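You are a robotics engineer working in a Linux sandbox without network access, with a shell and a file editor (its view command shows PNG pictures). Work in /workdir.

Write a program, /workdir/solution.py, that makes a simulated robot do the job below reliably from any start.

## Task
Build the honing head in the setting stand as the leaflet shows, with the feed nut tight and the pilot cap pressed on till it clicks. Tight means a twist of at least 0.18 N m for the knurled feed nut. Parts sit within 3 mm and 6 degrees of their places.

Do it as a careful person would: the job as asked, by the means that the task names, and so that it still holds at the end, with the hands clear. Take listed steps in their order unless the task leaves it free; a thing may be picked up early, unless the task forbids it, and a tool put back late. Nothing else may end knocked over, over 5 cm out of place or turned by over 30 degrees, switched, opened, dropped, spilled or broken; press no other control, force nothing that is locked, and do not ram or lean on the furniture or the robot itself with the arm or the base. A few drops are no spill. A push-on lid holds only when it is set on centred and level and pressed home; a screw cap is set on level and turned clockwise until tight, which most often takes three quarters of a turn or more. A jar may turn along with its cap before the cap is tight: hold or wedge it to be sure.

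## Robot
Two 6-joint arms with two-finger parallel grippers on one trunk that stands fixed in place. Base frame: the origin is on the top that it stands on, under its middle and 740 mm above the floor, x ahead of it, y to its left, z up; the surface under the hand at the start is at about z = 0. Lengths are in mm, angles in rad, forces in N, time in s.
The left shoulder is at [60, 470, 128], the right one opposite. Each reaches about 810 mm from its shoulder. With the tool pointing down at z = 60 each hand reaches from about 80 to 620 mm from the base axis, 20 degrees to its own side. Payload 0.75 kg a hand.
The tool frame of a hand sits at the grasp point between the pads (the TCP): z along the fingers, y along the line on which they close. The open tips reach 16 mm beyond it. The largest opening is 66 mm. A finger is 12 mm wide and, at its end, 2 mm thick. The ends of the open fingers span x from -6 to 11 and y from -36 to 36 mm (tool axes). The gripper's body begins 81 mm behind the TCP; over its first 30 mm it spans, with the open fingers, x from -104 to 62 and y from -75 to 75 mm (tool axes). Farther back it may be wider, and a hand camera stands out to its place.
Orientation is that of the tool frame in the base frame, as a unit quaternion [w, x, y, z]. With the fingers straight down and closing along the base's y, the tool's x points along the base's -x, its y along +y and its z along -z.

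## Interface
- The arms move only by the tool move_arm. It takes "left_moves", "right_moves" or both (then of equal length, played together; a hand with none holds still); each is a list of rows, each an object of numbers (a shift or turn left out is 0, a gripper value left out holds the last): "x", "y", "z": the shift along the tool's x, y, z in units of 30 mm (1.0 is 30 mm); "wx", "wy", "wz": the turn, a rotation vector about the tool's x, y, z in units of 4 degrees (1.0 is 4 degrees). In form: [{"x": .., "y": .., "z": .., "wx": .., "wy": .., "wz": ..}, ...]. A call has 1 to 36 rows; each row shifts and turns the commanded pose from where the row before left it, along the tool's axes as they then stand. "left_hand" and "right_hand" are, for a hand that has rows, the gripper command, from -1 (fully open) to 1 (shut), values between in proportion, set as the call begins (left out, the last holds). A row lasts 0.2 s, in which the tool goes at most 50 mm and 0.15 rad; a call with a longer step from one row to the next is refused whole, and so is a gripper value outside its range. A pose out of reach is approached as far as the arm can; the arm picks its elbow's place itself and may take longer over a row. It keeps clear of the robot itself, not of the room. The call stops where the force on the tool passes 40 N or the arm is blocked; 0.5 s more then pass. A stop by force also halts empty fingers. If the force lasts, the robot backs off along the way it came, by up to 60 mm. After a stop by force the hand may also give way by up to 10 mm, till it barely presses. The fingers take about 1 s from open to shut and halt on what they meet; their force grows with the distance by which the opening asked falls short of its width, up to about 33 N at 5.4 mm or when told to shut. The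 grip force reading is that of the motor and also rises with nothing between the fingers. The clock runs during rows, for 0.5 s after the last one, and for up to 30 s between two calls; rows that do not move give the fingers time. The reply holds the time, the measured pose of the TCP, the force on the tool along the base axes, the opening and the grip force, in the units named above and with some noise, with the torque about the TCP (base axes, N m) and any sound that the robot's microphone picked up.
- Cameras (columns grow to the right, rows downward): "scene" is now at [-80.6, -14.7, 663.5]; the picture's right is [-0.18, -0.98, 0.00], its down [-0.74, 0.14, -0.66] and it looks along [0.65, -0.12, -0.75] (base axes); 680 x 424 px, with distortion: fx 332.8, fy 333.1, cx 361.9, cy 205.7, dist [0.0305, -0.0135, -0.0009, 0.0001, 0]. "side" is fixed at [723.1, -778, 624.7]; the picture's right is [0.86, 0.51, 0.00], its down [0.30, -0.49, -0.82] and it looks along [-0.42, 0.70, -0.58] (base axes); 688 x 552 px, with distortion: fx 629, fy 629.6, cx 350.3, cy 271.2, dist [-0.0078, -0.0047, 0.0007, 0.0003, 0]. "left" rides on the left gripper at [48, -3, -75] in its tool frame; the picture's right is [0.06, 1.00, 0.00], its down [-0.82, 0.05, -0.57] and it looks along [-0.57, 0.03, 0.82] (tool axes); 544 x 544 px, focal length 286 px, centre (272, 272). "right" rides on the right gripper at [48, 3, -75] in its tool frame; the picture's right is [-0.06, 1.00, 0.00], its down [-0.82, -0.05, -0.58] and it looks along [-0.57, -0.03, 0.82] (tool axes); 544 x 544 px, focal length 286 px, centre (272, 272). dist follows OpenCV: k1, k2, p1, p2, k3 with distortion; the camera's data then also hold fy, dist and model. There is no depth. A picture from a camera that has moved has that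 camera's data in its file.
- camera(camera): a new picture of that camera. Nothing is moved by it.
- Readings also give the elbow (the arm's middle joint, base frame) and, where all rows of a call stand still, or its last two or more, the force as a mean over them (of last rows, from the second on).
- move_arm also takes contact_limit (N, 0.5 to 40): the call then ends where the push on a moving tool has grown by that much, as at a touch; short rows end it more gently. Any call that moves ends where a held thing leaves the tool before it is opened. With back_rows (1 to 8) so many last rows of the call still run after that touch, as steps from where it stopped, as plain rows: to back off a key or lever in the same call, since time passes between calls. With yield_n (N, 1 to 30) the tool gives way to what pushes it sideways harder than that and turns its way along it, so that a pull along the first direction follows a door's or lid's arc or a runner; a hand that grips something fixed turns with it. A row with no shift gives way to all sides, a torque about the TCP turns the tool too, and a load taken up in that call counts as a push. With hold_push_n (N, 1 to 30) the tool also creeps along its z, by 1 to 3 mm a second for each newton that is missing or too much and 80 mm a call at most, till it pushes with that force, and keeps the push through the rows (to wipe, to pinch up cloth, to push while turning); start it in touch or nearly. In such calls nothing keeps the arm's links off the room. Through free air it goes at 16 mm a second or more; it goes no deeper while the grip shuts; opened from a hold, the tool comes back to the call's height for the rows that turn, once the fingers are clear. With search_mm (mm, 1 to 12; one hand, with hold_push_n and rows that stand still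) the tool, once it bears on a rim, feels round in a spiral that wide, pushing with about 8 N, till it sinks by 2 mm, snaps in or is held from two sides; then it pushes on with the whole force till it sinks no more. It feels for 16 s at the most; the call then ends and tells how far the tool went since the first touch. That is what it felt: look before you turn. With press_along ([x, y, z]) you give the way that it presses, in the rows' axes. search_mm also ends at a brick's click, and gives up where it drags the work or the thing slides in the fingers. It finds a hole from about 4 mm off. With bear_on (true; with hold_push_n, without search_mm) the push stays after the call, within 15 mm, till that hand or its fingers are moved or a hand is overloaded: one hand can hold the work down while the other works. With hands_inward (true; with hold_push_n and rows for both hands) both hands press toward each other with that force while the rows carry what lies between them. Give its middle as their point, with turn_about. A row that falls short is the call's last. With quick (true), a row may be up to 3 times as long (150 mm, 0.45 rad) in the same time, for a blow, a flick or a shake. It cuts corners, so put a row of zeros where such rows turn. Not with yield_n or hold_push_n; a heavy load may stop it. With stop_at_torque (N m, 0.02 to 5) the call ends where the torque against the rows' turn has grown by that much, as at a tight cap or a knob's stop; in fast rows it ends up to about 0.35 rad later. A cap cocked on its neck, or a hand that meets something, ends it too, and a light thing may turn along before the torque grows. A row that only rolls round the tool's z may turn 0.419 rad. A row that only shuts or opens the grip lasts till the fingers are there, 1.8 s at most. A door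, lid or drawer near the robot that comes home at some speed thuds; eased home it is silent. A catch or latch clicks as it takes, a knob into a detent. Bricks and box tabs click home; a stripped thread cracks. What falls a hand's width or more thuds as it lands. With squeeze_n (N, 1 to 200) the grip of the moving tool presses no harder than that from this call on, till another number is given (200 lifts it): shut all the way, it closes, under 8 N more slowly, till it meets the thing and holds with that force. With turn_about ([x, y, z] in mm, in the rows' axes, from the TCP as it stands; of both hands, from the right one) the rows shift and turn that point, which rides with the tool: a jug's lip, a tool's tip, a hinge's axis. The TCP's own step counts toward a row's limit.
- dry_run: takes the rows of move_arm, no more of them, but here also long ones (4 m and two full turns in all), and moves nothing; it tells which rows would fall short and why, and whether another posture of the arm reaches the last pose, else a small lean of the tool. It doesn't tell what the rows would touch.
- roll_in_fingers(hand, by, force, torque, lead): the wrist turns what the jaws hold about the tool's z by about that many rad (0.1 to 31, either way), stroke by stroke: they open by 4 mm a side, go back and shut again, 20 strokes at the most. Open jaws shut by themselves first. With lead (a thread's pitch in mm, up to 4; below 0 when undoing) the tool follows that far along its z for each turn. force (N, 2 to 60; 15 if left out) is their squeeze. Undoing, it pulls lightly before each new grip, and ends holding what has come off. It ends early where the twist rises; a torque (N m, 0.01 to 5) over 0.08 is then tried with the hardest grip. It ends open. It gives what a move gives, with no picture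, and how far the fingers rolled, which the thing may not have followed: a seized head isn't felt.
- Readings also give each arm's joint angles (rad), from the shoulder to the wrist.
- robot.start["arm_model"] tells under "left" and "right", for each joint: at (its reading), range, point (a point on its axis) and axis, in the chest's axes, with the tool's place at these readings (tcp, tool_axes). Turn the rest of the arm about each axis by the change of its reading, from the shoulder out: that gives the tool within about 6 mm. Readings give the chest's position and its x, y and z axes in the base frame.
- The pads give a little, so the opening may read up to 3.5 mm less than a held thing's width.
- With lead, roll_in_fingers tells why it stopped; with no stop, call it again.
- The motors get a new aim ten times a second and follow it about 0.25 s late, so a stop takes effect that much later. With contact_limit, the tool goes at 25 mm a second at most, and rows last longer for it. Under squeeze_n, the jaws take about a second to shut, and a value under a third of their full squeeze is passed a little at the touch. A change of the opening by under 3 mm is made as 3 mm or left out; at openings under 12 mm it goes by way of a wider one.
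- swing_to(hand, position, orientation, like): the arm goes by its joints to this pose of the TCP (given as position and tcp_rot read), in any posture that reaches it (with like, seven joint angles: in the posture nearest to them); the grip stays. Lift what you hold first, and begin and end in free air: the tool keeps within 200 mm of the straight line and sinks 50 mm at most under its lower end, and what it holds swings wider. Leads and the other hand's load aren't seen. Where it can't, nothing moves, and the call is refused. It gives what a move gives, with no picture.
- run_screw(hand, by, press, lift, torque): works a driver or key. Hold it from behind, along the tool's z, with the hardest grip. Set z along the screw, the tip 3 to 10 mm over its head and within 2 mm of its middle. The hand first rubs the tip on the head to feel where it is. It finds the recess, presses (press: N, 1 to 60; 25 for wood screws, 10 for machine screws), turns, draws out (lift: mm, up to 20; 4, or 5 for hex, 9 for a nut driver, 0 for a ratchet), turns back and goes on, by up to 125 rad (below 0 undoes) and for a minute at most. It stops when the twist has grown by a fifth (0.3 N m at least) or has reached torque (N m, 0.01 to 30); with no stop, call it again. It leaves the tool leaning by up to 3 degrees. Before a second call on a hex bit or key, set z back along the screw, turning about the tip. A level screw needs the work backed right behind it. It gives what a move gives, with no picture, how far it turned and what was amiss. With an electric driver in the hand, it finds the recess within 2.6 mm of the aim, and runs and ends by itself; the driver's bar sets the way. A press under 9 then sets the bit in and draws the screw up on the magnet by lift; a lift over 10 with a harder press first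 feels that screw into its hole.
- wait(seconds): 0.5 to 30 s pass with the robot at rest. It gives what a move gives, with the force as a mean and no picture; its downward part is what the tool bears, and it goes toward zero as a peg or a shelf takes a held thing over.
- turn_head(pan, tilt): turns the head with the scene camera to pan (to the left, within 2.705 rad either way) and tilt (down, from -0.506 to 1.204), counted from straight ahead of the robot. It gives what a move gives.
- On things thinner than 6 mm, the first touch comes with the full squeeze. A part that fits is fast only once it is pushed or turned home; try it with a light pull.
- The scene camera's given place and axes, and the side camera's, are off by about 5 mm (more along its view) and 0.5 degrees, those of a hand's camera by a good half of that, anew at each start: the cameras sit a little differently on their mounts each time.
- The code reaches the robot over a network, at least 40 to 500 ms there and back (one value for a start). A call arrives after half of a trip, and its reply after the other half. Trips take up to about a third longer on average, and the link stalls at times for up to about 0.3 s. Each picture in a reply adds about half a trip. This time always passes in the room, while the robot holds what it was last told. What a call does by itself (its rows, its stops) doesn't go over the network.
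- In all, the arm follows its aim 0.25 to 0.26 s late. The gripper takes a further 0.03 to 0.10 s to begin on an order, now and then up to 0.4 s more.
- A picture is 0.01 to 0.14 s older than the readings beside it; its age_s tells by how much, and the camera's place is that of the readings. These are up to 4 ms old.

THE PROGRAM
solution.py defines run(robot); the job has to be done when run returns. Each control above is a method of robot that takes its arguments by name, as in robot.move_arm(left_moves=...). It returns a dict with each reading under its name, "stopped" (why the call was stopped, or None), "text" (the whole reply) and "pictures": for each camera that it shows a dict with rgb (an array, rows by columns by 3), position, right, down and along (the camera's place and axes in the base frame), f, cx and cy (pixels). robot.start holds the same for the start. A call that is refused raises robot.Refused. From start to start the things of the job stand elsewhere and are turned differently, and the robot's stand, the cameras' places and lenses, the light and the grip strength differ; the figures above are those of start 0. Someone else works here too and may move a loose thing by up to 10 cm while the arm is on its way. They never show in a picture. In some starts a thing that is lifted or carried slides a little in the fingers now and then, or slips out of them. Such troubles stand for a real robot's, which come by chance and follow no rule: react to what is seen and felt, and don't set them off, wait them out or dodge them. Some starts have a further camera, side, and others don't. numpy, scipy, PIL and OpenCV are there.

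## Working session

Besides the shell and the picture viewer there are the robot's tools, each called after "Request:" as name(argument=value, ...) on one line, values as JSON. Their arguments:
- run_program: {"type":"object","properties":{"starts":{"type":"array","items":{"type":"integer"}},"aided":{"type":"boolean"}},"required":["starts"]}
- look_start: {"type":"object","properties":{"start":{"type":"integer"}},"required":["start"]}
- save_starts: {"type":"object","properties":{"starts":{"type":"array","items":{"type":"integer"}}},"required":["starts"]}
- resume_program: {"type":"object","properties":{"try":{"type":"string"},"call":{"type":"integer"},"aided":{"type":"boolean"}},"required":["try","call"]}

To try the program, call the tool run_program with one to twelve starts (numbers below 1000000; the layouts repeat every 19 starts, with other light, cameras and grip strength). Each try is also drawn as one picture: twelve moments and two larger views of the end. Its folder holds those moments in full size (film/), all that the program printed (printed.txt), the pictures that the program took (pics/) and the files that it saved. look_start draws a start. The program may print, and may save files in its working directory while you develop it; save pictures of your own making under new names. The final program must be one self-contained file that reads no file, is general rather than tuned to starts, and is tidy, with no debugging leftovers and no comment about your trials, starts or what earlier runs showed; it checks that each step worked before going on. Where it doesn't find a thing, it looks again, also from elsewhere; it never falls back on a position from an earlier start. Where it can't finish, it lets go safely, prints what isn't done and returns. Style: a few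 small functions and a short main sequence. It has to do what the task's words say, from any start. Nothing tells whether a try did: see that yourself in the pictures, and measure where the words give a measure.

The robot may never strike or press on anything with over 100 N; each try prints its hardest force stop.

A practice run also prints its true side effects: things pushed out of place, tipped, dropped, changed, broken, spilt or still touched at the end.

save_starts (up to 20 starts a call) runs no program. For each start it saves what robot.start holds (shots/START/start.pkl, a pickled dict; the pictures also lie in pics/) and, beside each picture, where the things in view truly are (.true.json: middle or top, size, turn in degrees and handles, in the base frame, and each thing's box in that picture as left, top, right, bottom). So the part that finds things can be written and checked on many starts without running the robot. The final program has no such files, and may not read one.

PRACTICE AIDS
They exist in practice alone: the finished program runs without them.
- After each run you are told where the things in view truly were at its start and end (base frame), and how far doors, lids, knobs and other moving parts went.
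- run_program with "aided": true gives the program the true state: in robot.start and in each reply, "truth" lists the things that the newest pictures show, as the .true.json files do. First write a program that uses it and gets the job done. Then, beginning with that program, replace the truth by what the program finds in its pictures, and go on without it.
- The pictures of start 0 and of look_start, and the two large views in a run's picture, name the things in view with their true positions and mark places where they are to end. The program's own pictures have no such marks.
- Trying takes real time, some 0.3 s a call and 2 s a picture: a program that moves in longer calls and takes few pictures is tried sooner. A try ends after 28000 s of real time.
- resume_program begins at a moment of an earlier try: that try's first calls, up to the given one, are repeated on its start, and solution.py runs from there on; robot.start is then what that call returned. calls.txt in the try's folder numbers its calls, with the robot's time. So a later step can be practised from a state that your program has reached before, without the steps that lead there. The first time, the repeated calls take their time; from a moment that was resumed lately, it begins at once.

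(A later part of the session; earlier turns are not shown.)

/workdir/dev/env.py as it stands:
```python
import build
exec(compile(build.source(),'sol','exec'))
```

```bash
cd /workdir; cat dev/logs.py; cat dev/q10.py; cat layouts.txt | cut -c1-330
```

```text
from env import *
import glob,sys
def folder(run):
    a,b=run.split('_'); return f'/workdir/runs/{int(a):03d}_start{b}'
def load(run):
    out=[]
    with open(folder(run)+'/fits.pkl','rb') as f:
        while True:
            try: out.append(pickle.load(f))
            except EOFError: return out
def view_of(L,i):
    e=[x for x in L if x[0]=='pic' and x[1]==i][0]; pic=dict(e[3]); pic['rgb']=cv2.imdecode(e[4],1); v=View(pic); v.pose=e[5]; v.id=i; v.joints=e[6]; v.tool=e[7]; v.opening=e[8]; v.cam=e[2]; v.pic=pic
    return v
def sheet(ims,cols=None,out='/workdir/pics/m1.png'):
    H=max(i.shape[0] for i in ims);W=max(i.shape[1] for i in ims); cols=cols or min(len(ims),max(1,1700//W))
    ims=[cv2.copyMakeBorder(i,0,H-i.shape[0],0,W-i.shape[1],0) for i in ims]
    while len(ims)%cols: ims.append(ims[0]*0)
    cv2.imwrite(out,np.vstack([np.hstack(ims[i:i+cols]) for i in range(0,len(ims),cols)]))
def overlay(v,things,others=(),size=420,box=None,gamma=0.7,label='',dots=True):
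    us=[v.project(v.visible(t,[o for o in list(things)+list(others) if o is not t])[0],t.pose) for t in things]
    if box is None:
        u=np.vstack([v.project(t.shape.corners,t.pose) for t in things]) if things else np.array([[0,0],v.size])
        lo=np.clip(u.min(0)-12,0,v.size-20).astype(int); hi=np.clip(u.max(0)+12,lo+20,v.size).astype(int)
    else: lo,hi=np.array(box[:2]),np.array(box[2:])
    sc=size/(hi-lo).max()
    im=(255*(np.clip(v.image[lo[1]:hi[1],lo[0]:hi[0],::-1],0,255)/255)**gamma).astype(np.uint8)
    im=cv2.resize(im,None,fx=sc,fy=sc,interpolation=cv2.INTER_CUBIC if sc>1 else cv2.INTER_AREA)
    for uu,col in zip(us*dots,[(0,255,0),(0,0,255),(255,0,255),(255,255,0)]*9):
        for p in (uu-lo+0.5)*sc-0.5: cv2.circle(im,(int(p[0]*16),int(p[1]*16)),10,col,-1,cv2.LINE_AA,4)
    cv2.putText(im,label,(3,14),0,0.5,(0,255,255),1,cv2.LINE_AA); return im
def thing_of(p,v): return Thing(p[0],p[1],fingers_shape(round(v.opening,1)) if p[0]=='fingers' else None)
if __name__=='__main__':
    # logs.py RUN size item... ; item = 12 (whole picture), 12:stone (fit crop), 12:stone- (no dots), 12@x0,y0,x1,y1
    L=load(sys.argv[1]); size=int(sys.argv[2]); ims=[]
    for a in sys.argv[3:]:
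        box=None
        if '@' in a: a,box=a.split('@'); box=list(map(int,box.split(',')))
        dots=not a.endswith('-'); a=a.rstrip('-'); i,_,kind=a.partition(':'); v=view_of(L,int(i))
        F=[x for x in L if x[0]=='fit' and x[1]==int(i) and x[2][0]==kind]
        if F:
            f=F[-1]; v.pose=f[10]
            if v.tool is not None and kind!='fingers': v.blockers=[Thing('fingers',v.tool,fingers_shape(round(v.opening,1)))]
            ims.append(overlay(v,[thing_of((kind,f[6]),v)],[thing_of(o,v) for o in f[4]],size,box,label='%s %.2f'%(a,f[8]),dots=dots))
        else: ims.append(overlay(v,[],size=size,box=box,label=a,gamma=0.8))
    sheet(ims)
from env import *
import json
def offline_cell(n):
    st=pickle.load(open(f'/workdir/shots/{n}/start.pkl','rb'))
    class R: start=st
    cell=Cell(R); return cell
exec(open('truthcell.py').read())
def all_truth(n):
    import glob
    out=[]
    for f in glob.glob(f'/workdir/shots/{n}/pics/*.true.json'):
        for t in json.load(open(f))['things']:
            if not any(o['name']==t['name'] and o['centre']==t['centre'] for o in out): out.append(t)
    return out
if __name__=='__main__':
  for n in (0,6,1,11,17,3,2,16):
    cell=offline_cell(n); tr=all_truth(n); T=cell.things
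    rack=np.mean([t['centre'] for t in tr if 'stone' in t['name']],0)*[1,1,0]
    T['rack']=Thing('rack',shift(*rack)); T['stand']=Thing('stand',shift(rack[0]+30,rack[1]-240)); T['holder']=Thing('holder',shift(rack[0]+110,100))
    for t in tr:
        if 'leaflet' in t['name']: T['leaflet']=Thing('leaflet',true_pose(t,'leaflet'))
    T['body']=Thing('body',T['stand'].pose@shift(z=16))
    S=[Thing('stone',T['rack'].pose@shift(0,y,6)@spin(np.pi)) for y in POCKETS]
    for i,s in enumerate(S): T['stone %d'%i]=s
    job=Job(T['body'],[spin(a)@shift(17.6,0,32.5) for a in QUARTERS],95,53.5,12)
    t0=time.process_time(); print('layout',n,rack)
    for s in S:
        row=[best_grasp(cell,s,job.only([seat])) for seat in job.seats]
        print('  ',['%4.1f %s w%d %3d'%(c,a.side[0],g.width,np.degrees(np.arccos(-g.tool[2,2]))) if a else '      -      ' for c,a,g in row])
    print('  cpu',time.process_time()-t0)
--- 0 ['scene', 'right', 'left', 'side'] [342.0, 86.3, 221.8] [322.7, -143.8, 263.8] [-0.183, 0.846] [-0.0, -0.2, 127.9] (424, 680, 3) 332.8 [-80.6 -14.7 663.5] (544, 544, 3) 285.7
    expander cone [523.0, -49.0, 25.0] [17.0, 17.0, 50.0] -18.0 0
    feed spring [207.0, -298.0, 9.0] [16.0, 16.0, 18.0] 45.0 0
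    head body [505.0, 241.0, 78.0] [42.0, 42.0, 156.0] 127.0 0
    honing stone [340.0, 65.0, 37.0] [12.0, 12.0, 62.0] 180.0 0
    honing stone [340.0, 115.0, 37.0] [12.0, 12.0, 62.0] 180.0 0
    honing stone [340.0, 165.0, 37.0] [12.0, 12.0, 62.0] 180.0 0
    honing stone [340.0, 215.0, 37.0] [12.0, 12.0, 62.0] 180.0 0
    knurled feed nut [275.0, -502.0, 7.0] [32.0, 32.0, 14.0] 81.0 0
    leaflet [688.0, -166.0, 133.0] [420.0, 193.0, 265.0] -96.0 0
    pilot cap [533.0, -90.0, 9.0] [18.0, 18.0, 18.0] 147.0 0
    retaining cup [201.0, -192.0, 8.0] [45.0, 45.0, 16.0] 164.0 0
    thrust washer [450.0, -400.0, 21.0] [26.0, 26.0, 6.0] -90.0 0
--- 1 ['scene', 'right', 'left', 'side'] [396.6, 468.6, 276.7] [324.0, -416.2, 282.9] [-0.236, 0.937] [0.1, -0.0, 128.0] (424, 680, 3) 312.1 [-86.6 -17.6 656.4] (544, 544, 3) 285.7
    expander cone [235.0, -248.0, 25.0] [17.0, 17.0, 50.0] 168.0 0
    feed spring [443.0, -166.0, 9.0] [16.0, 16.0, 18.0] -167.0 0
    head body [193.0, 107.0, 78.0] [42.0, 42.0, 156.0] 30.0 0
    honing stone [240.0, 65.0, 37.0] [12.0, 12.0, 62.0] 180.0 0
    honing stone [240.0, 115.0, 37.0] [12.0, 12.0, 62.0] 180.0 0
    honing stone [240.0, 165.0, 37.0] [12.0, 12.0, 62.0] 180.0 0
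    honing stone [240.0, 215.0, 37.0] [12.0, 12.0, 62.0] 180.0 0
    knurled feed nut [380.0, -31.0, 7.0] [32.0, 32.0, 14.0] 164.0 0
    pilot cap [308.0, -214.0, 9.0] [18.0, 18.0, 18.0] -18.0 0
    retaining cup [203.0, -517.0, 8.0] [45.0, 45.0, 16.0] -85.0 0
    thrust washer [350.0, -400.0, 21.0] [26.0, 26.0, 6.0] -90.0 0
--- 2 ['scene', 'right', 'left', 'side'] [349.3, 45.0, 220.8] [347.4, -231.8, 223.1] [-0.148, 1.065] [0.1, -0.2, 128.0] (424, 680, 3) 316.4 [-93.5 -10.  647.4] (544, 544, 3) 285.7
    expander cone [78.0, -70.0, 25.0] [17.0, 17.0, 50.0] -31.0 0
    feed spring [225.0, -166.0, 9.0] [16.0, 16.0, 18.0] 53.0 0
    head body [126.0, 300.0, 78.0] [42.0, 42.0, 156.0] -11.0 0
    honing stone [190.0, 115.0, 37.0] [12.0, 12.0, 62.0] 180.0 0
    honing stone [190.0, 165.0, 37.0] [12.0, 12.0, 62.0] 180.0 0
    honing stone [190.0, 215.0, 37.0] [12.0, 12.0, 62.0] 180.0 0
    honing stone [190.0, 265.0, 37.0] [12.0, 12.0, 62.0] 180.0 0
    knurled feed nut [357.0, -282.0, 7.0] [32.0, 32.0, 14.0] -20.0 0
    leaflet [528.0, -55.0, 133.0] [420.0, 193.0, 265.0] -85.0 0
    pilot cap [4.0, -237.0, 9.0] [18.0, 18.0, 18.0] 8.0 0
    retaining cup [188.0, -344.0, 8.0] [45.0, 45.0, 16.0] -163.0 0
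    thrust washer [300.0, -350.0, 21.0] [26.0, 26.0, 6.0] -90.0 0
--- 3 ['scene', 'right', 'left', 'side'] [394.0, 469.2, 201.9] [342.6, -453.2, 313.0] [-0.36, 1.066] [-0.0, -0.1, 128.1] (424, 680, 3) 352.7 [-97.2 -23.7 647.2] (544, 544, 3) 285.7
    expander cone [198.0, -90.0, 25.0] [17.0, 17.0, 50.0] 9.0 0
    feed spring [185.0, -411.0, 9.0] [16.0, 16.0, 18.0] 163.0 0
    head body [315.0, 79.0, 78.0] [42.0, 42.0, 156.0] -14.0 0
    honing stone [240.0, 15.0, 37.0] [12.0, 12.0, 62.0] -180.0 0
    honing stone [240.0, 65.0, 37.0] [12.0, 12.0, 62.0] -180.0 0
    honing stone [240.0, 115.0, 37.0] [12.0, 12.0, 62.0] -180.0 0
    honing stone [240.0, 165.0, 37.0] [12.0, 12.0, 62.0] -180.0 0
    knurled feed nut [192.0, -148.0, 7.0] [32.0, 32.0, 14.0] 176.0 0
    leaflet [554.0, -248.0, 133.0] [420.0, 193.0, 265.0] -91.0 0
    pilot cap [285.0, -461.0, 9.0] [18.0, 18.0, 18.0] 17.0 0
    retaining cup [309.0, -52.0, 8.0] [45.0, 45.0, 16.0] 174.0 0
    thrust washer [350.0, -450.0, 21.0] [26.0, 26.0, 6.0] -90.0 0
--- 4 ['scene', 'right', 'left', 'side'] [337.8, 104.9, 247.8] [395.3, -469.0, 240.9] [-0.304, 1.201] [0.1, 0.0, 128.0] (424, 680, 3) 279.5 [-105.4  -17.1  638.8] (544, 544, 3) 285.7
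    expander cone [49.0, -351.0, 25.0] [17.0, 17.0, 50.0] -1.0 0
    feed spring [161.0, -79.0, 9.0] [16.0, 16.0, 18.0] 65.0 0
    head body [96.0, -14.0, 78.0] [42.0, 42.0, 156.0] -129.0 0
    honing stone [190.0, 115.0, 37.0] [12.0, 12.0, 62.0] 180.0 0
    honing stone [190.0, 165.0, 37.0] [12.0, 12.0, 62.0] 180.0 0
    honing stone [190.0, 215.0, 37.0] [12.0, 12.0, 62.0] 180.0 0
    honing stone [190.0, 265.0, 37.0] [12.0, 12.0, 62.0] 180.0 0
    knurled feed nut [233.0, -373.0, 7.0] [32.0, 32.0, 14.0] 135.0 0
    leaflet [483.0, -57.0, 133.0] [420.0, 193.0, 265.0] -87.0 0
    pilot cap [154.0, -150.0, 9.0] [18.0, 18.0, 18.0] 46.0 0
    retaining cup [292.0, 27.0, 8.0] [45.0, 45.0, 16.0] -114.0 0
    thrust washer [300.0, -350.0, 21.0] [26.0, 26.0, 6.0] -90.0 0
--- 5 ['scene', 'right', 'left', 'side'] [341.9, 86.6, 220.8] [348.1, -230.5, 223.4] [0.019, 1.093] [0.2, -0.0, 127.9] (424, 680, 3) 327.0 [-94.8   1.3 645.4] (544, 544, 3) 285.7
    expander cone [366.0, -74.0, 25.0] [17.0, 17.0, 50.0] 166.0 0
    feed spring [364.0, -35.0, 9.0] [16.0, 16.0, 18.0] 174.0 0
    head body [307.0, -78.0, 78.0] [42.0, 42.0, 156.0] -124.0 0
    honing stone [190.0, 115.0, 37.0] [12.0, 12.0, 62.0] 180.0 0
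    honing stone [190.0, 165.0, 37.0] [12.0, 12.0, 62.0] 180.0 0
    honing stone [190.0, 215.0, 37.0] [12.0, 12.0, 62.0] 180.0 0
    honing stone [190.0, 265.0, 37.0] [12.0, 12.0, 62.0] 180.0 0
    knurled feed nut [41.0, -217.0, 7.0] [32.0, 32.0, 14.0] -67.0 0
    leaflet [539.0, -82.0, 133.0] [420.0, 193.0, 265.0] -95.0 0
    pilot cap [372.0, -196.0, 9.0] [18.0, 18.0, 18.0] -164.0 0
    retaining cup [101.0, -150.0, 8.0] [45.0, 45.0, 16.0] 19.0 0
    thrust washer [301.0, -290.0, 16.0] [26.0, 26.0, 6.0] -90.0 37
--- 6 ['scene', 'right', 'left', 'side'] [287.7, -1.1, 220.0] [385.4, -362.8, 264.5] [-0.284, 1.056] [0.2, -0.1, 127.9] (424, 680, 3) 331.3 [-94.9 -19.1 647.8] (544, 544, 3) 285.7
    expander cone [361.0, -22.0, 25.0] [17.0, 17.0, 50.0] 8.0 0
    feed spring [469.0, -240.0, 9.0] [16.0, 16.0, 18.0] -51.0 0
    head body [200.0, 168.0, 78.0] [42.0, 42.0, 156.0] 166.0 0
    honing stone [290.0, 65.0, 37.0] [12.0, 12.0, 62.0] -180.0 0
    honing stone [290.0, 115.0, 37.0] [12.0, 12.0, 62.0] -180.0 0
    honing stone [290.0, 165.0, 37.0] [12.0, 12.0, 62.0] -180.0 0
    honing stone [290.0, 215.0, 37.0] [12.0, 12.0, 62.0] -180.0 0
    knurled feed nut [256.0, -269.0, 7.0] [32.0, 32.0, 14.0] -27.0 0
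    leaflet [639.0, 19.0, 133.0] [420.0, 193.0, 265.0] -96.0 0
    pilot cap [349.0, -487.0, 9.0] [18.0, 18.0, 18.0] 98.0 0
    retaining cup [326.0, -194.0, 8.0] [45.0, 45.0, 16.0] 35.0 0
    thrust washer [400.0, -400.0, 21.0] [26.0, 26.0, 6.0] -90.0 0
--- 7 ['scene', 'right', 'left', 'side'] [341.2, 91.1, 254.7] [313.8, -160.8, 223.0] [-0.337, 0.892] [-0.1, -0.1, 128.0] (424, 680, 3) 271.6 [-86.1 -25.8 659.8] (544, 544, 3) 285.7
    expander cone [303.0, -224.0, 25.0] [17.0, 17.0, 50.0] 0.0 0
    feed spring [383.0, -8.0, 9.0] [16.0, 16.0, 18.0] -107.0 0
    head body [242.0, 136.0, 78.0] [42.0, 42.0, 156.0] -26.0 0
    honing stone [340.0, 65.0, 37.0] [12.0, 12.0, 62.0] 180.0 0
    honing stone [340.0, 115.0, 37.0] [12.0, 12.0, 62.0] 180.0 0
    honing stone [340.0, 165.0, 37.0] [12.0, 12.0, 62.0] 180.0 0
    honing stone [340.0, 215.0, 37.0] [12.0, 12.0, 62.0] 180.0 0
    knurled feed nut [165.0, -362.0, 7.0] [32.0, 32.0, 14.0] 88.0 0
    leaflet [678.0, 21.0, 133.0] [420.0, 193.0, 265.0] -92.0 0
    pilot cap [486.0, -133.0, 9.0] [18.0, 18.0, 18.0] -171.0 0
    retaining cup [168.0, -127.0, 8.0] [45.0, 45.0, 16.0] 48.0 0
    thrust washer [450.0, -400.0, 21.0] [26.0, 26.0, 6.0] -90.0 0
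--- 8 ['scene', 'right', 'left', 'side'] [338.3, 99.0, 221.4] [350.7, -301.6, 282.5] [-0.066, 1.145] [-0.0, 0.1, 128.1] (424, 680, 3) 360.8 [-98.6  -4.1 642.2] (544, 544, 3) 285.7
    expander cone [292.0, -113.0, 25.0] [17.0, 17.0, 50.0] -63.0 0
    feed spring [78.0, -188.0, 9.0] [16.0, 16.0, 18.0] 51.0 0
    head body [131.0, 72.0, 78.0] [42.0, 42.0, 156.0] 38.0 0
    honing stone [190.0, 115.0, 37.0] [12.0, 12.0, 62.0] -180.0 0
    honing stone [190.0, 165.0, 37.0] [12.0, 12.0, 62.0] -180.0 0
    honing stone [190.0, 215.0, 37.0] [12.0, 12.0, 62.0] -180.0 0
    honing stone [190.0, 265.0, 37.0] [12.0, 12.0, 62.0] -180.0 0
    knurled feed nut [-11.0, -86.0, 7.0] [32.0, 32.0, 14.0] 140.0 0
    leaflet [537.0, 3.0, 133.0] [420.0, 193.0, 265.0] -97.0 0
    pilot cap [381.0, -220.0, 9.0] [18.0, 18.0, 18.0] 58.0 0
    retaining cup [89.0, -117.0, 8.0] [45.0, 45.0, 16.0] 64.0 0
    thrust washer [300.0, -350.0, 21.0] [26.0, 26.0, 6.0] -90.0 0
--- 9 ['scene', 'right', 'left', 'side'] [286.4, 20.9, 220.2] [271.8, -226.2, 320.9] [-0.049, 0.777] [0.1, 0.0, 128.0] (424, 680, 3) 288.8 [-75.9  -4.2 669.2] (544, 544, 3) 285.7
    expander cone [336.0, -444.0, 25.0] [17.0, 17.0, 50.0] 16.0 0
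    feed spring [288.0, -148.0, 9.0] [16.0, 16.0, 18.0] -79.0 0
    head body [278.0, -75.0, 78.0] [42.0, 42.0, 156.0] -53.0 0
    honing stone [340.0, 65.0, 37.0] [12.0, 12.0, 62.0] -180.0 0
    honing stone [340.0, 115.0, 37.0] [12.0, 12.0, 62.0] -180.0 0
    honing stone [340.0, 165.0, 37.0] [12.0, 12.0, 62.0] -180.0 0
    honing stone [340.0, 215.0, 37.0] [12.0, 12.0, 62.0] -180.0 0
    knurled feed nut [510.0, -255.0, 7.0] [32.0, 32.0, 14.0] -22.0 0
    leaflet [666.0, -153.0, 133.0] [420.0, 193.0, 265.0] -89.0 0
    pilot cap [280.0, -418.0, 9.0] [18.0, 18.0, 18.0] 64.0 0
    retaining cup [452.0, -70.0, 8.0] [45.0, 45.0, 16.0] 14.0 0
    thrust washer [450.0, -400.0, 21.0] [26.0, 26.0, 6.0] -90.0 0
--- 10 ['scene', 'right', 'left', 'side'] [350.9, 31.8, 225.7] [358.9, -212.9, 222.9] [-0.386, 0.939] [-0.3, -0.1, 128.1] (424, 680, 3) 303.3 [-90.2 -28.4 656.2] (544, 544, 3) 285.7
    expander cone [384.0, -285.0, 31.0] [17.0, 17.0, 50.0] -96.0 0
    feed spring [413.0, -192.0, 9.0] [16.0, 16.0, 18.0] -51.0 0
    head body [362.0, 154.0, 78.0] [42.0, 42.0, 156.0] -11.0 0
    honing stone [290.0, 65.0, 37.0] [12.0, 12.0, 62.0] 180.0 0
    honing stone [290.0, 115.0, 37.0] [12.0, 12.0, 62.0] 180.0 0
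    honing stone [290.0, 165.0, 37.0] [12.0, 12.0, 62.0] 180.0 0
    honing stone [290.0, 215.0, 37.0] [12.0, 12.0, 62.0] 180.0 0
    knurled feed nut [491.0, -415.0, 7.0] [32.0, 32.0, 14.0] 175.0 0
    leaflet [648.0, 8.0, 133.0] [420.0, 193.0, 265.0] -90.0 0
    pilot cap [195.0, -304.0, 9.0] [18.0, 18.0, 18.0] -159.0 0
    retaining cup [124.0, -44.0, 8.0] [45.0, 45.0, 16.0] -30.0 0
    thrust washer [403.0, -368.0, 9.0] [26.0, 26.0, 6.0] -95.0 0
--- 11 ['scene', 'right', 'left', 'side'] [349.9, 40.7, 220.2] [345.0, -298.7, 294.0] [-0.328, 1.192] [0.1, -0.0, 128.1] (424, 680, 3) 366.7 [-105.2  -18.6  639.3] (544, 544, 3) 285.7
    expander cone [188.0, -328.0, 25.0] [17.0, 17.0, 50.0] 113.0 0
    feed spring [196.0, -170.0, 9.0] [16.0, 16.0, 18.0] 79.0 0
    head body [76.0, -140.0, 78.0] [42.0, 42.0, 156.0] 53.0 0
    honing stone [190.0, 65.0, 37.0] [12.0, 12.0, 62.0] 180.0 0
    honing stone [190.0, 115.0, 37.0] [12.0, 12.0, 62.0] 180.0 0
    honing stone [190.0, 165.0, 37.0] [12.0, 12.0, 62.0] 180.0 0
    honing stone [190.0, 215.0, 37.0] [12.0, 12.0, 62.0] 180.0 0
    knurled feed nut [212.0, -255.0, 7.0] [32.0, 32.0, 14.0] -83.0 0
    leaflet [531.0, -213.0, 133.0] [420.0, 193.0, 265.0] -88.0 0
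    pilot cap [150.0, -152.0, 9.0] [18.0, 18.0, 18.0] -171.0 0
    retaining cup [339.0, -28.0, 8.0] [45.0, 45.0, 16.0] 131.0 0
    thrust washer [300.0, -400.0, 21.0] [26.0, 26.0, 6.0] -90.0 0
--- 12 ['scene', 'right', 'left', 'side'] [288.7, -7.1, 209.6] [303.9, -350.8, 317.7] [0.175, 1.075] [0.1, -0.0, 127.9] (424, 680, 3) 323.5 [-94.5  11.6 646.6] (544, 544, 3) 285.7
    expander cone [432.0, -122.0, 25.0] [17.0, 17.0, 50.0] 4.0 0
    feed spring [324.0, -206.0, 9.0] [16.0, 16.0, 18.0] -47.0 0
    head body [58.0, 144.0, 78.0] [42.0, 42.0, 156.0] 57.0 0
    honing stone [240.0, 65.0, 37.0] [12.0, 12.0, 62.0] -180.0 0
    honing stone [240.0, 115.0, 37.0] [12.0, 12.0, 62.0] -180.0 0
    honing stone [240.0, 165.0, 37.0] [12.0, 12.0, 62.0] -180.0 0
    honing stone [240.0, 215.0, 37.0] [12.0, 12.0, 62.0] -180.0 0
    knurled feed nut [429.0, -251.0, 7.0] [32.0, 32.0, 14.0] -113.0 0
    leaflet [612.0, -4.0, 133.0] [420.0, 193.0, 265.0] -89.0 0
    pilot cap [234.0, -255.0, 9.0] [18.0, 18.0, 18.0] 16.0 0
    retaining cup [66.0, -274.0, 8.0] [45.0, 45.0, 16.0] 7.0 0
    thrust washer [348.0, -345.0, 17.0] [26.0, 26.0, 6.0] -85.0 46
--- 13 ['scene', 'right', 'left', 'side'] [349.3, 43.5, 220.6] [342.1, -239.6, 223.3] [-0.162, 1.136] [0.2, -0.0, 128.1] (424, 680, 3) 314.8 [-98.8 -10.  642.6] (544, 544, 3) 285.7
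    expander cone [321.0, -28.0, 25.0] [17.0, 17.0, 50.0] -20.0 0
    feed spring [201.0, -43.0, 9.0] [16.0, 16.0, 18.0] -160.0 0
    head body [90.0, 32.0, 78.0] [42.0, 42.0, 156.0] 50.0 0
    honing stone [240.0, 65.0, 37.0] [12.0, 12.0, 62.0] 180.0 0
    honing stone [240.0, 115.0, 37.0] [12.0, 12.0, 62.0] 180.0 0
    honing stone [240.0, 165.0, 37.0] [12.0, 12.0, 62.0] 180.0 0
    honing stone [240.0, 215.0, 37.0] [12.0, 12.0, 62.0] 180.0 0
    knurled feed nut [365.0, -177.0, 7.0] [32.0, 32.0, 14.0] -178.0 0
    leaflet [597.0, -127.0, 133.0] [420.0, 193.0, 265.0] -85.0 0
    pilot cap [259.0, -183.0, 9.0] [18.0, 18.0, 18.0] 85.0 0
    retaining cup [389.0, -103.0, 8.0] [45.0, 45.0, 16.0] 30.0 0
    thrust washer [351.0, -352.0, 15.0] [26.0, 26.0, 6.0] -97.0 35
--- 14 ['scene', 'right', 'left', 'side'] [344.0, 77.6, 221.1] [338.7, -243.7, 224.0] [-0.187, 0.983] [-0.0, -0.1, 128.1] (424, 680, 3) 290.7 [-88.5 -13.4 653.1] (544, 544, 3) 285.7
    expander cone [232.0, -229.0, 25.0] [17.0, 17.0, 50.0] -3.0 0
    feed spring [209.0, -306.0, 9.0] [16.0, 16.0, 18.0] -88.0 0
    head body [463.0, 124.0, 21.0] [42.0, 42.0, 156.0] -93.0 90
    honing stone [190.0, 115.0, 37.0] [12.0, 12.0, 62.0] 180.0 0
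    honing stone [190.0, 165.0, 37.0] [12.0, 12.0, 62.0] 180.0 0
    honing stone [190.0, 215.0, 37.0] [12.0, 12.0, 62.0] 180.0 0
    honing stone [190.0, 265.0, 37.0] [12.0, 12.0, 62.0] 180.0 0
    knurled feed nut [368.0, -159.0, 7.0] [32.0, 32.0, 14.0] -86.0 0
    leaflet [547.0, -130.0, 133.0] [420.0, 193.0, 265.0] -88.0 0
    pilot cap [103.0, -309.0, 9.0] [18.0, 18.0, 18.0] -147.0 0
    retaining cup [300.0, -61.0, 8.0] [45.0, 45.0, 16.0] -128.0 0
    thrust washer [304.0, -255.0, 9.0] [26.0, 26.0, 6.0] -85.0 0
--- 15 ['scene', 'right', 'left', 'side'] [286.8, 16.4, 220.6] [306.7, -285.5, 343.1] [-0.253, 0.981] [0.1, 0.0, 128.0] (424, 680, 3) 296.9 [-89.5 -18.2 653.3] (544, 544, 3) 285.7
    expander cone [152.0, -78.0, 25.0] [17.0, 17.0, 50.0] -40.0 0
    feed spring [178.0, -363.0, 9.0] [16.0, 16.0, 18.0] 124.0 0
    head body [245.0, -125.0, 78.0] [42.0, 42.0, 156.0] 54.0 0
    honing stone [190.0, 115.0, 37.0] [12.0, 12.0, 62.0] -180.0 0
    honing stone [190.0, 165.0, 37.0] [12.0, 12.0, 62.0] -180.0 0
    honing stone [190.0, 215.0, 37.0] [12.0, 12.0, 62.0] -180.0 0
    honing stone [190.0, 265.0, 37.0] [12.0, 12.0, 62.0] -180.0 0
    knurled feed nut [427.0, -192.0, 7.0] [32.0, 32.0, 14.0] -93.0 0
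    leaflet [457.0, 78.0, 133.0] [420.0, 193.0, 265.0] -83.0 0
    pilot cap [306.0, -149.0, 9.0] [18.0, 18.0, 18.0] 71.0 0
    retaining cup [525.0, -250.0, 8.0] [45.0, 45.0, 16.0] 140.0 0
    thrust washer [296.0, -328.0, 9.0] [26.0, 26.0, 6.0] -89.0 0
--- 16 ['scene', 'right', 'left', 'side'] [343.1, 80.9, 221.2] [334.5, -251.5, 280.5] [-0.016, 1.082] [-0.0, 0.0, 128.0] (424, 680, 3) 277.5 [-94.   -1.1 646.1] (544, 544, 3) 285.7
    expander cone [268.0, -346.0, 25.0] [17.0, 17.0, 50.0] 142.0 0
    feed spring [178.0, -56.0, 9.0] [16.0, 16.0, 18.0] 172.0 0
    head body [433.0, 20.0, 78.0] [42.0, 42.0, 156.0] 67.0 0
    honing stone [240.0, 115.0, 37.0] [12.0, 12.0, 62.0] -180.0 0
    honing stone [240.0, 165.0, 37.0] [12.0, 12.0, 62.0] -180.0 0
    honing stone [240.0, 215.0, 37.0] [12.0, 12.0, 62.0] -180.0 0
    honing stone [240.0, 265.0, 37.0] [12.0, 12.0, 62.0] -180.0 0
    knurled feed nut [207.0, -242.0, 7.0] [32.0, 32.0, 14.0] 16.0 0
    leaflet [595.0, -31.0, 133.0] [420.0, 193.0, 265.0] -93.0 0
    pilot cap [398.0, -227.0, 9.0] [18.0, 18.0, 18.0] -76.0 0
    retaining cup [243.0, -151.0, 8.0] [45.0, 45.0, 16.0] 123.0 0
    thrust washer [353.0, -334.0, 16.0] [26.0, 26.0, 6.0] -94.0 36
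--- 17 ['scene', 'right', 'left', 'side'] [394.7, 471.0, 202.5] [262.6, -327.0, 352.9] [-0.372, 1.065] [-0.1, 0.0, 127.9] (424, 680, 3) 347.3 [-97.4 -24.4 647.3] (544, 544, 3) 285.7
    expander cone [84.0, -5.0, 25.0] [17.0, 17.0, 50.0] -100.0 0
    feed spring [197.0, -410.0, 9.0] [16.0, 16.0, 18.0] -23.0 0
    head body [313.0, -173.0, 78.0] [42.0, 42.0, 156.0] 67.0 0
    honing stone [140.0, 65.0, 37.0] [12.0, 12.0, 62.0] -180.0 0
    honing stone [140.0, 115.0, 37.0] [12.0, 12.0, 62.0] -180.0 0
    honing stone [140.0, 165.0, 37.0] [12.0, 12.0, 62.0] -180.0 0
    honing stone [140.0, 215.0, 37.0] [12.0, 12.0, 62.0] -180.0 0
    knurled feed nut [37.0, -147.0, 7.0] [32.0, 32.0, 14.0] 143.0 0
    leaflet [510.0, -129.0, 133.0] [420.0, 193.0, 265.0] -92.0 0
    pilot cap [301.0, -358.0, 9.0] [18.0, 18.0, 18.0] -7.0 0
    retaining cup [154.0, -228.0, 8.0] [45.0, 45.0, 16.0] 175.0 0
    thrust washer [250.0, -400.0, 21.0] [26.0, 26.0, 6.0] -90.0 0
--- 18 ['scene', 'right', 'left', 'side'] [285.6, 41.6, 268.3] [285.6, -306.6, 319.6] [-0.086, 1.115] [0.0, 0.1, 128.1] (424, 680, 3) 344.8 [-96.6  -5.4 644. ] (544, 544, 3) 285.7
    expander cone [260.0, 46.0, 25.0] [17.0, 17.0, 50.0] -66.0 0
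    feed spring [325.0, -137.0, 9.0] [16.0, 16.0, 18.0] 24.0 0
    head body [285.0, -12.0, 78.0] [42.0, 42.0, 156.0] -89.0 0
    honing stone [190.0, 115.0, 37.0] [12.0, 12.0, 62.0] 180.0 0
    honing stone [190.0, 165.0, 37.0] [12.0, 12.0, 62.0] 180.0 0
    honing stone [190.0, 215.0, 37.0] [12.0, 12.0, 62.0] 180.0 0
    honing stone [190.0, 265.0, 37.0] [12.0, 12.0, 62.0] 180.0 0
    knurled feed nut [348.0, -52.0, 7.0] [32.0, 32.0, 14.0] 9.0 0
    leaflet [540.0, -47.0, 133.0] [420.0, 193.0, 265.0] -92.0 0
    pilot cap [220.0, -285.0, 9.0] [18.0, 18.0, 18.0] -96.0 0
    retaining cup [66.0, -165.0, 8.0] [45.0, 45.0, 16.0] -43.0 0
    thrust washer [300.0, -350.0, 21.0] [26.0, 26.0, 6.0] -90.0 0
```

```bash
cd /workdir; for s in 17; do echo "=== $s"; awk '/== stone/{n++} n>=4' runs/022_start$s/log.txt | cut -c1-200 | grep -v "   fit #[0-9]* cone 0.[0-2]" | sed -n 1,75p; done
```

```text
=== 17
== stone | call 121 t 152.90 cpu 14.28 MB 181
grasp stone right 3.19 [ 0. -0. -1.] 11.80
   grip 25.80 26.00 0.00
   travel left 20 0 [ 0.15 -0.45  1.7   0.    1.75  0.15]
   travel right 22 0 [ 1.42  0.72  0.84 -0.05  1.58  1.43]
   fit #28 rack 0.64 309 [0.34 2.54 2.04] [ 0.42 -0.27 -0.19]
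   sight rack 3.96
   fit #28 stone 0.65 180 [ 0.64 -0.36  0.13] [ 0.25 -0.45 -0.07]
   TRUTH stone [([140.0, 215.0, 37.0], -180.0, 0), ([171.0, -82.0, 79.0], 90.0, 0), ([171.0, -117.0, 79.0], -91.0, 0), ([140.0, 65.0, 37.0], -180.0, 0)]
   glide [-0.33 -0.41 -0.1 ] [-0.3, 1.8, 3.1]
   glide [-0.44 -0.94 -1.19] [0.0, -1.0, 2.1]
   glide [-0.27 -0.59 -0.18] [0.6, 2.0, 2.9]
   grip 0 10.80 33.20
   fit #29 stone 0.55 190 [-0.48 -0.02 -0.16] [-0.55  0.74 -0.14]
   fit #29 stone 0.63 217 [-0.55 -0.17  0.5 ] [-0.91  1.2  -0.78]
   SLIPPED
== stone picked | call 132 t 171.80 cpu 15.77 MB 181
   TRUTH stone [([140.0, 215.0, 37.0], -180.0, 0), ([171.0, -82.0, 79.0], 90.0, 0), ([171.0, -117.0, 79.0], -91.0, 0), ([140.0, 62.0, 86.0], 180.0, 1)]
   travel right 7 0 [ 1.31  0.1   1.52 -0.04  1.53  1.31]
   fit #30 stand 0.78 389 [-0.86 -1.83 -0.66] [-0.28  0.   -0.05]
   sight stand 1.79
   fit #30 stone 0.62 188 [-0.05 -0.11  0.07] [ 0.12  0.11 -0.17]
   fit #30 stone 0.65 148 [-1.31 -0.1   1.73] [ 0.19  2.19 -0.19]
   fit #30 body 0.65 108 [0.04 0.67 0.12] [ 0.01  0.03 -0.25]
   glide [ 0.53  0.04 -0.  ] [0.6, 0.9, 2.1]
   fit #31 stand 0.78 363 [-0.5  -0.52 -0.15] [-0.14 -0.09  0.05]
   sight stand 0.44
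   fit #31 stone 0.53 190 [ 0.13 -0.25  0.05] [-0.   -0.07 -0.16]
   fit #31 stone 0.58 165 [-3.02 -0.17  1.22] [0.1  3.58 0.03]
   fit #31 body 0.67 142 [0.27 0.59 0.03] [ 0.04  0.15 -0.08]
   glide [ 1.6  -1.22 -0.7 ] [0.7, 0.6, 3.0]
   glide [ 1.2  -0.38 -1.77] [1.0, 0.4, 1.3]
   glide [ 0.96  0.12 -2.48] [1.4, 1.4, 0.2]
   glide [-1.57 -1.   -2.71] [-1.3, -3.3, -0.4]
   glide [-0.73 -0.67 -2.58] [0.6, 0.3, 1.2]
   glide [-0.62 -0.84 -2.71] [-0.7, -0.5, 0.5]
   TRUTH stone [([140.0, 215.0, 37.0], -180.0, 0), ([171.0, -82.0, 79.0], 90.0, 0), ([171.0, -117.0, 79.0], -91.0, 0), ([152.0, -100.0, 136.0], -179.0, 1)]
   glide [ 0.86  1.9  -0.5 ] [2.0, 2.2, 2.5]
   lower 56.50 56.00 [0.86 1.9 ] [2.0, 2.2, 2.5]
   glide [ 0.16  0.14 -0.07] [0.7, 2.2, 1.5]
   lower 52.50 52.43 [0.16 0.14] [0.7, 2.2, 1.5]
   glide [ 0.03 -0.11 -0.07] [0.9, 3.3, 1.0]
   lower 48.50 48.43 [ 0.03 -0.11] [0.9, 3.3, 1.0]
   lower 39.50 40.79 [0.15 0.41] [0.5, 0.3, 1.9]
   lower 30.50 32.10 [-0.07  0.42] [0.2, 0.0, 2.9]
   lower 21.50 23.18 [0.1  0.11] [0.3, 1.0, 2.4]
   lower 12.50 14.14 [-0.3   0.32] [-0.6, 1.4, 3.2]
   lower 9.50 11.60 [-0.27  0.41] [0.6, 0.2, 3.0]
   grip 16.80 16.80 0.10
   fit #32 stand 0.77 387 [-0.15 -0.98 -0.41] [-0.18 -0.06 -0.02]
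   sight stand 0.57
   fit #32 stone 0.58 53 [ 0.27 -0.21 -0.01] [ 0.05  0.22 -0.15]
seated? stone 0.58 53 [-0.27  0.21 -0.01]
   TRUTH stone [([140.0, 215.0, 37.0], -180.0, 0), ([171.0, -82.0, 79.0], 90.0, 0), ([171.0, -117.0, 79.0], -91.0, 0), ([153.0, -99.0, 79.0], 179.0, 0)]
== stone | call 155 t 194.10 cpu 17.00 MB 181
grasp stone left 0.96 [-0.71 -0.01 -0.71] 11.80
   grip 25.80 25.60 0.10
   travel right 14 0 [ 0.15 -0.45  1.7   0.    1.75  0.15]
   travel left 29 0 [ 0.79  0.19  1.98  0.51  1.55 -2.5 ]
   fit #33 rack 0.60 299 [ 0.35 -0.94  0.4 ] [-0.18 -0.26  0.08]
   sight rack 0.96
   fit #33 stone 0.75 149 [ 1.09  0.21 -0.38] [-0.05  0.15  0.06]
   TRUTH stone [([140.0, 215.0, 37.0], -180.0, 0), ([171.0, -82.0, 79.0], 90.0, 0), ([171.0, -117.0, 79.0], -91.0, 0), ([153.0, -99.0, 79.0], 179.0, 0)]
   glide [ 0.87 -0.48  1.57] [4.4, -3.9, -0.7]
   glide [-0.21 -0.31 -0.89] [0.5, -0.3, 2.2]
   glide [ 0.43  0.94 -0.44] [1.3, -0.6, 1.8]
   glide [-0.51 -0.12 -1.2 ] [-0.4, 0.6, 1.9]
   grip 0 10.80 32.90
   fit #34 stone 0.86 174 [-0.21  0.22  0.27] [ 0.09  0.17 -0.13]
   fit #34 stone 0.86 174 [-0.27  0.19  0.31] [ 0.09  0.17 -0.54]
== stone picked | call 167 t 215.40 cpu 19.86 MB 181
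   TRUTH stone [([140.0, 214.0, 91.0], -180.0, 0), ([171.0, -82.0, 79.0], 90.0, 0), ([171.0, -117.0, 79.0], -91.0, 0), ([153.0, -99.0, 79.0], 179.0, 0)]
   travel left 6 0 [ 1.07  0.46  1.51  0.66  1.58 -2.18]
   fit #35 rack 0.65 147 [ 1.02 -0.34  0.3 ] [-0.07 -0.13 -0.14]
   sight rack 0.98
```

```bash
cd /workdir; for s in 4; do echo "=== $s"; awk '/== cup \|/{n++} n>=1' runs/022_start$s/log.txt | cut -c1-200 | grep -v "glide\|travel\|grip" | sed -n 1,60p; done; grep -h "SLIPPED\|BLOCKED\|MOVED\|TROUBLE" runs/022_*/log.txt | cut -c1-30 | sort | uniq -c
```

```text
=== 4
== cup | call 273 t 456.00 cpu 27.62 MB 181
   >> 274 move_arm right hand out of reach, approached as far as the arm can: row 20 (row 20: the arm can't take that pose from this posture; short by 13.0 mm and 0.035 rad)
   >> 276 move_arm right hand out of reach, approached as far as the arm can: row 1 (row 1: the arm can't take that pose from this posture; short by 29.0 mm and 0.122 rad)
   fit #55 spring 0.51 52 [-2.16 -2.45 -2.55] [0. 0. 0.]
   fit #56 spring 0.00 0 [0. 0. 0.] [0. 0. 0.]
   fit #55 spring 0.47 54 [ 6.52 -7.37  5.99] [-12.37 -89.44 -12.36]
   fit #56 spring 0.00 0 [0. 0. 0.] [0. 0. 0.]
examined spring 0.25 [163.45 -72.95   6.45] [ 0. -0.  1.]
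   TRUTH spring [([161.0, -79.0, 9.0], 65.0, 0)]
   fit #55 cap 0.55 112 [ 1.88  0.81 -0.2 ] [-0.01 -0.   -0.  ]
   fit #56 cap 0.00 0 [0. 0. 0.] [0. 0. 0.]
== TROUBLE no grasp fits it | call 279 t 468.00 cpu 29.58 MB 181
== trouble | call 279 t 468.00 cpu 29.58 MB 181
   >> 280 move_arm right hand out of reach, approached as far as the arm can: row 1 (row 1: joint 5 at its end (1 is at the shoulder); short by 48.0 mm and 0.07 rad)
   fit #58 spring 0.00 0 [0. 0. 0.] [0. 0. 0.]
   fit #59 spring 0.00 0 [0. 0. 0.] [0. 0. 0.]
   fit #58 spring 0.00 0 [0. 0. 0.] [0. 0. 0.]
   fit #59 spring 0.00 0 [0. 0. 0.] [0. 0. 0.]
examined spring 0.00 [158.38 -76.12   9.  ] [0. 0. 1.]
   TRUTH spring [([161.0, -79.0, 9.0], 65.0, 0)]
== TROUBLE not found | call 285 t 478.80 cpu 30.15 MB 181
== trouble | call 285 t 478.80 cpu 30.15 MB 181
   fit #61 spring 0.62 67 [-5.67 -0.82 -5.17] [-0.   -0.03 -0.  ]
   fit #62 spring 0.00 0 [0. 0. 0.] [0. 0. 0.]
   fit #61 spring 0.50 22 [-10.47   3.77   7.34] [ 79.68 -61.93  79.67]
   fit #62 spring 0.00 0 [0. 0. 0.] [0. 0. 0.]
examined spring 0.31 [162.17 -79.68   3.83] [-0.  0.  1.]
   TRUTH spring [([161.0, -79.0, 9.0], 65.0, 0)]
   fit #61 cap 0.00 0 [0. 0. 0.] [0. 0. 0.]
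   fit #62 cap 0.55 122 [ 0.33  0.94 -0.33] [ 0.   -0.04 -0.01]
== TROUBLE no grasp fits it | call 291 t 491.50 cpu 31.76 MB 181
== trouble | call 291 t 491.50 cpu 31.76 MB 181
   fit #64 spring 0.00 0 [0. 0. 0.] [0. 0. 0.]
   fit #65 spring 0.00 0 [0. 0. 0.] [0. 0. 0.]
   fit #64 spring 0.00 0 [0. 0. 0.] [0. 0. 0.]
   fit #65 spring 0.00 0 [0. 0. 0.] [0. 0. 0.]
examined spring 0.00 [164.22 -68.98   9.  ] [0. 0. 1.]
   TRUTH spring [([161.0, -79.0, 9.0], 65.0, 0)]
== TROUBLE not found | call 297 t 505.10 cpu 32.38 MB 181
== trouble | call 297 t 505.10 cpu 32.38 MB 181
   fit #67 spring 0.65 45 [-1.89  0.24 -1.96] [-0.01 -0.01 -0.  ]
   fit #68 spring 0.00 0 [0. 0. 0.] [0. 0. 0.]
   fit #67 spring 0.00 0 [0. 0. 0.] [0. 0. 0.]
   fit #68 spring 0.00 0 [0. 0. 0.] [0. 0. 0.]
examined spring 0.33 [160.76 -78.99   7.04] [-0.  0.  1.]
   TRUTH spring [([161.0, -79.0, 9.0], 65.0, 0)]
   fit #67 cap 0.00 0 [0. 0. 0.] [0. 0. 0.]
   fit #68 cap 0.54 118 [ 0.44  0.71 -0.31] [-0.   -0.03 -0.01]
grasp spring right 8.84 [ 0.64  0.   -0.77] 16
   >> 305 move_arm right hand out of reach, approached as far as the arm can: row 14 (row 14: the arm would meet the robot's body; short by 4.0 mm and 0.035 rad)
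   fit #69 spring 0.46 101 [ 0.77  0.61 -0.11] [ 0.02 -0.01  0.03]
   TRUTH spring [([161.0, -79.0, 9.0], 65.0, 0)]
   >> 307 move_arm right hand out of reach, approached as far as the arm can: row 1 (row 1: the arm would meet the robot's body; short by 18.0 mm and 0.105 rad)
   >> 308 move_arm right hand out of reach, approached as far as the arm can: row 1 (row 1: the arm would meet the robot's body; short by 16.0 mm and 0.105 rad)
   >> 309 move_arm right hand out of reach, approached as far as the arm can: row 1 (row 1: the arm would meet the robot's body; short by 20.0 mm and 0.105 rad)
   >> 310 move_arm right hand out of reach, approached as far as the arm can: row 1 (row 1: the arm would meet the robot's body; short by 20.0 mm and 0.087 rad)
   >> 316 move_arm right hand out of reach, approached as far as the arm can: row 4 (row 4: joint 4 at its end (1 is at the shoulder); short by 13.0 mm and 0.105 rad)
   >> 317 move_arm right hand out of reach, approached as far as the arm can: row 2 (row 2: joint 4 at its end (1 is at the shoulder); short by 5.0 mm and 0.07 rad)
   >> 318 move_arm right hand out of reach, approached as far as the arm can: row 3 (row 3: joint 4 at its end (1 is at the shoulder); short by 6.0 mm and 0.105 rad)
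   >> 319 move_arm right hand out of reach, approached as far as the arm can: row 1 (row 1: joint 4 at its end (1 is at the shoulder); short by 6.0 mm and 0.07 rad)
     23    SLIPPED
      1 == BLOCKED | call 171 t 248.10
      1 == BLOCKED | call 177 t 246.90
      1 == BLOCKED | call 183 t 259.20
      1 == BLOCKED | call 322 t 431.50
      1 == BLOCKED | call 53 t 85.70 c
      3 == TROUBLE it is not where it 
     23 == TROUBLE no grasp fits it | 
      1 == TROUBLE not found | call 28
      1 == TROUBLE not found | call 29
      2 == TROUBLE not found | call 33
      1 == TROUBLE stopped in row 3 (r
      3 == TROUBLE the fingers did not
      1 MOVED cap [ 405.82 -227.34    
      1 MOVED cone [81.19 -4.45 25.46]
      1 MOVED spring [ 195.81 -169.25 
```

```bash
cd /workdir; grep -n "out of reach" runs/022_*/log.txt | cut -c1-230 | head -30; echo; awk '/examined cone/{n++} n==1' runs/022_start17/log.txt | cut -c1-200 | head -40; grep "== [a-z]* |" runs/022_start4/log.txt | cut -c1-60
```

```text
runs/022_start4/log.txt:296:   >> 192 move_arm right hand out of reach, approached as far as the arm can: row 2 (row 2: the arm would meet the robot's body; short by 5.0 mm and 0.0 rad)
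runs/022_start4/log.txt:420:   >> 274 move_arm right hand out of reach, approached as far as the arm can: row 20 (row 20: the arm can't take that pose from this posture; short by 13.0 mm and 0.035 rad)
runs/022_start4/log.txt:422:   >> 276 move_arm right hand out of reach, approached as far as the arm can: row 1 (row 1: the arm can't take that pose from this posture; short by 29.0 mm and 0.122 rad)
runs/022_start4/log.txt:435:   >> 280 move_arm right hand out of reach, approached as far as the arm can: row 1 (row 1: joint 5 at its end (1 is at the shoulder); short by 48.0 mm and 0.07 rad)
runs/022_start4/log.txt:484:   >> 305 move_arm right hand out of reach, approached as far as the arm can: row 14 (row 14: the arm would meet the robot's body; short by 4.0 mm and 0.035 rad)
runs/022_start4/log.txt:487:   >> 307 move_arm right hand out of reach, approached as far as the arm can: row 1 (row 1: the arm would meet the robot's body; short by 18.0 mm and 0.105 rad)
runs/022_start4/log.txt:489:   >> 308 move_arm right hand out of reach, approached as far as the arm can: row 1 (row 1: the arm would meet the robot's body; short by 16.0 mm and 0.105 rad)
runs/022_start4/log.txt:491:   >> 309 move_arm right hand out of reach, approached as far as the arm can: row 1 (row 1: the arm would meet the robot's body; short by 20.0 mm and 0.105 rad)
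runs/022_start4/log.txt:493:   >> 310 move_arm right hand out of reach, approached as far as the arm can: row 1 (row 1: the arm would meet the robot's body; short by 20.0 mm and 0.087 rad)
runs/022_start4/log.txt:500:   >> 316 move_arm right hand out of reach, approached as far as the arm can: row 4 (row 4: joint 4 at its end (1 is at the shoulder); short by 13.0 mm and 0.105 rad)
runs/022_start4/log.txt:502:   >> 317 move_arm right hand out of reach, approached as far as the arm can: row 2 (row 2: joint 4 at its end (1 is at the shoulder); short by 5.0 mm and 0.07 rad)
runs/022_start4/log.txt:504:   >> 318 move_arm right hand out of reach, approached as far as the arm can: row 3 (row 3: joint 4 at its end (1 is at the shoulder); short by 6.0 mm and 0.105 rad)
runs/022_start4/log.txt:506:   >> 319 move_arm right hand out of reach, approached as far as the arm can: row 1 (row 1: joint 4 at its end (1 is at the shoulder); short by 6.0 mm and 0.07 rad)
runs/022_start4/log.txt:512:   >> 322 move_arm right hand out of reach, approached as far as the arm can: row 28 (row 28: joint 4 at its end (1 is at the shoulder); short by 12.0 mm and 0.122 rad)
runs/022_start4/log.txt:514:   >> 323 move_arm right hand out of reach, approached as far as the arm can: row 1 (row 1: joint 4 at its end (1 is at the shoulder); short by 10.0 mm and 0.122 rad)
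runs/022_start4/log.txt:515:   >> 324 move_arm right hand out of reach, approached as far as the arm can: row 1 (row 1: joint 4 at its end (1 is at the shoulder); short by 5.0 mm and 0.052 rad)
runs/022_start4/log.txt:516:   >> 325 move_arm right hand out of reach, approached as far as the arm can: row 1 (row 1: joint 4 at its end (1 is at the shoulder); short by 6.0 mm and 0.052 rad)
runs/022_start4/log.txt:517:   >> 326 move_arm right hand out of reach, approached as far as the arm can: row 12 (row 12: joint 4 at its end (1 is at the shoulder); short by 25.0 mm and 0.07 rad)
runs/022_start4/log.txt:529:   >> 332 move_arm right hand out of reach, approached as far as the arm can: row 20 (row 20: the arm would meet the robot's body; short by 8.0 mm and 0.035 rad)
runs/022_start4/log.txt:532:   >> 336 move_arm right hand out of reach, approached as far as the arm can: row 8 (row 8: joint 5 at its end (1 is at the shoulder); short by 9.0 mm and 0.052 rad)
runs/022_start4/log.txt:541:   >> 338 move_arm right hand out of reach, approached as far as the arm can: row 1 (row 1: joint 5 at its end (1 is at the shoulder); short by 22.0 mm and 0.017 rad)
runs/022_start4/log.txt:543:   >> 339 move_arm right hand out of reach, approached as far as the arm can: row 1 (row 1: joint 5 at its end (1 is at the shoulder); short by 30.0 mm and 0.017 rad)
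runs/022_start4/log.txt:547:   >> 344 move_arm right hand out of reach, approached as far as the arm can: row 5 (row 5: joint 4 at its end (1 is at the shoulder); short by 12.0 mm and 0.052 rad)
runs/022_start4/log.txt:563:   >> 349 move_arm right hand out of reach, approached as far as the arm can: row 8 (row 8: joint 5 at its end (1 is at the shoulder); short by 9.0 mm and 0.0 rad)

examined cone 0.69 [81.92 -4.37 24.01] [-0. -0.  1.]
   TRUTH cone [([84.0, -5.0, 25.0], -100.0, 0)]
grasp cone right 2.74 [-0.22 -0.13 -0.97] 16.80
   grip 30.80 30.80 0.10
   travel left 17 0 [ 0.15 -0.45  1.7   0.    1.75  0.15]
   travel right 20 0 [1.42 0.57 1.2  0.15 1.54 0.89]
   fit #46 cone 0.66 84 [-0.77 -0.11  0.46] [-0.01  0.   -0.02]
   TRUTH cone [([84.0, -5.0, 25.0], -100.0, 0)]
   glide [ 1.67 -0.24  0.87] [0.7, 1.6, 3.1]
   glide [-0.58  0.33  0.69] [0.8, 1.5, 2.4]
   glide [ 0.48 -0.02 -0.3 ] [-0.3, 1.2, 2.4]
   grip 0 15.60 32.80
   >> 237 move_arm stopped in row 3 (right hand): the held thing left the tool; the commanded pose is now the measured one
== TROUBLE stopped in row 3 (right hand): the held thing left the tool; the commanded pose is now the measured one | call 237 t 323.20 cpu 27.37 MB 182
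== trouble | call 237 t 323.20 cpu 27.37 MB 182
   travel right 19 0 [ 0.15 -0.45  1.7   0.    1.75  0.15]
MOVED cone [81.19 -4.45 25.46] {'name': 'expander cone', 'centre': [92.0, -25.0, 8.0], 'size': [17.0, 17.0, 50.0], 'yaw': -156.0, 'tilt': 90, 'foot_top_z': [-3.0, 20.0]}
   travel left 20 0 [ 1.3   0.11  1.78  0.36  0.94 -0.98]
   travel left 20 0 [ 0.15 -0.45  1.7   0.    1.75  0.15]
   travel right 19 0 [1.34 0.58 1.   0.2  1.79 0.86]
   fit #48 cone 0.07 141 [-13.07 -36.26  17.1 ] [ 0.02 -0.01  0.  ]
   fit #49 cone 0.03 141 [-1.05  0.02  0.09] [-0.02  0.03 -0.09]
   fit #48 cone 0.41 126 [-3.8  28.55 25.5 ] [ 82.29 -60.17  81.93]
   fit #49 cone 0.36 146 [0.62 1.1  1.63] [ 0.06  0.16 -0.1 ]
== prepared | call 21 t 36.20 cpu 2.54 MB 155
== body | call 59 t 101.20 cpu 6.18 MB 181
== stone | call 88 t 153.00 cpu 10.97 MB 181
== stone | call 117 t 204.40 cpu 14.86 MB 181
== stone | call 149 t 253.00 cpu 17.61 MB 181
== stone | call 180 t 307.90 cpu 19.65 MB 181
== cone | call 230 t 383.50 cpu 23.45 MB 181
== cup | call 273 t 456.00 cpu 27.62 MB 181
== trouble | call 279 t 468.00 cpu 29.58 MB 181
== trouble | call 285 t 478.80 cpu 30.15 MB 181
== trouble | call 291 t 491.50 cpu 31.76 MB 181
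== trouble | call 297 t 505.10 cpu 32.38 MB 181
== trouble | call 321 t 553.50 cpu 34.53 MB 181
== trouble | call 331 t 573.80 cpu 35.09 MB 181
== trouble | call 337 t 589.30 cpu 35.79 MB 181
== trouble | call 348 t 615.60 cpu 38.43 MB 181
```

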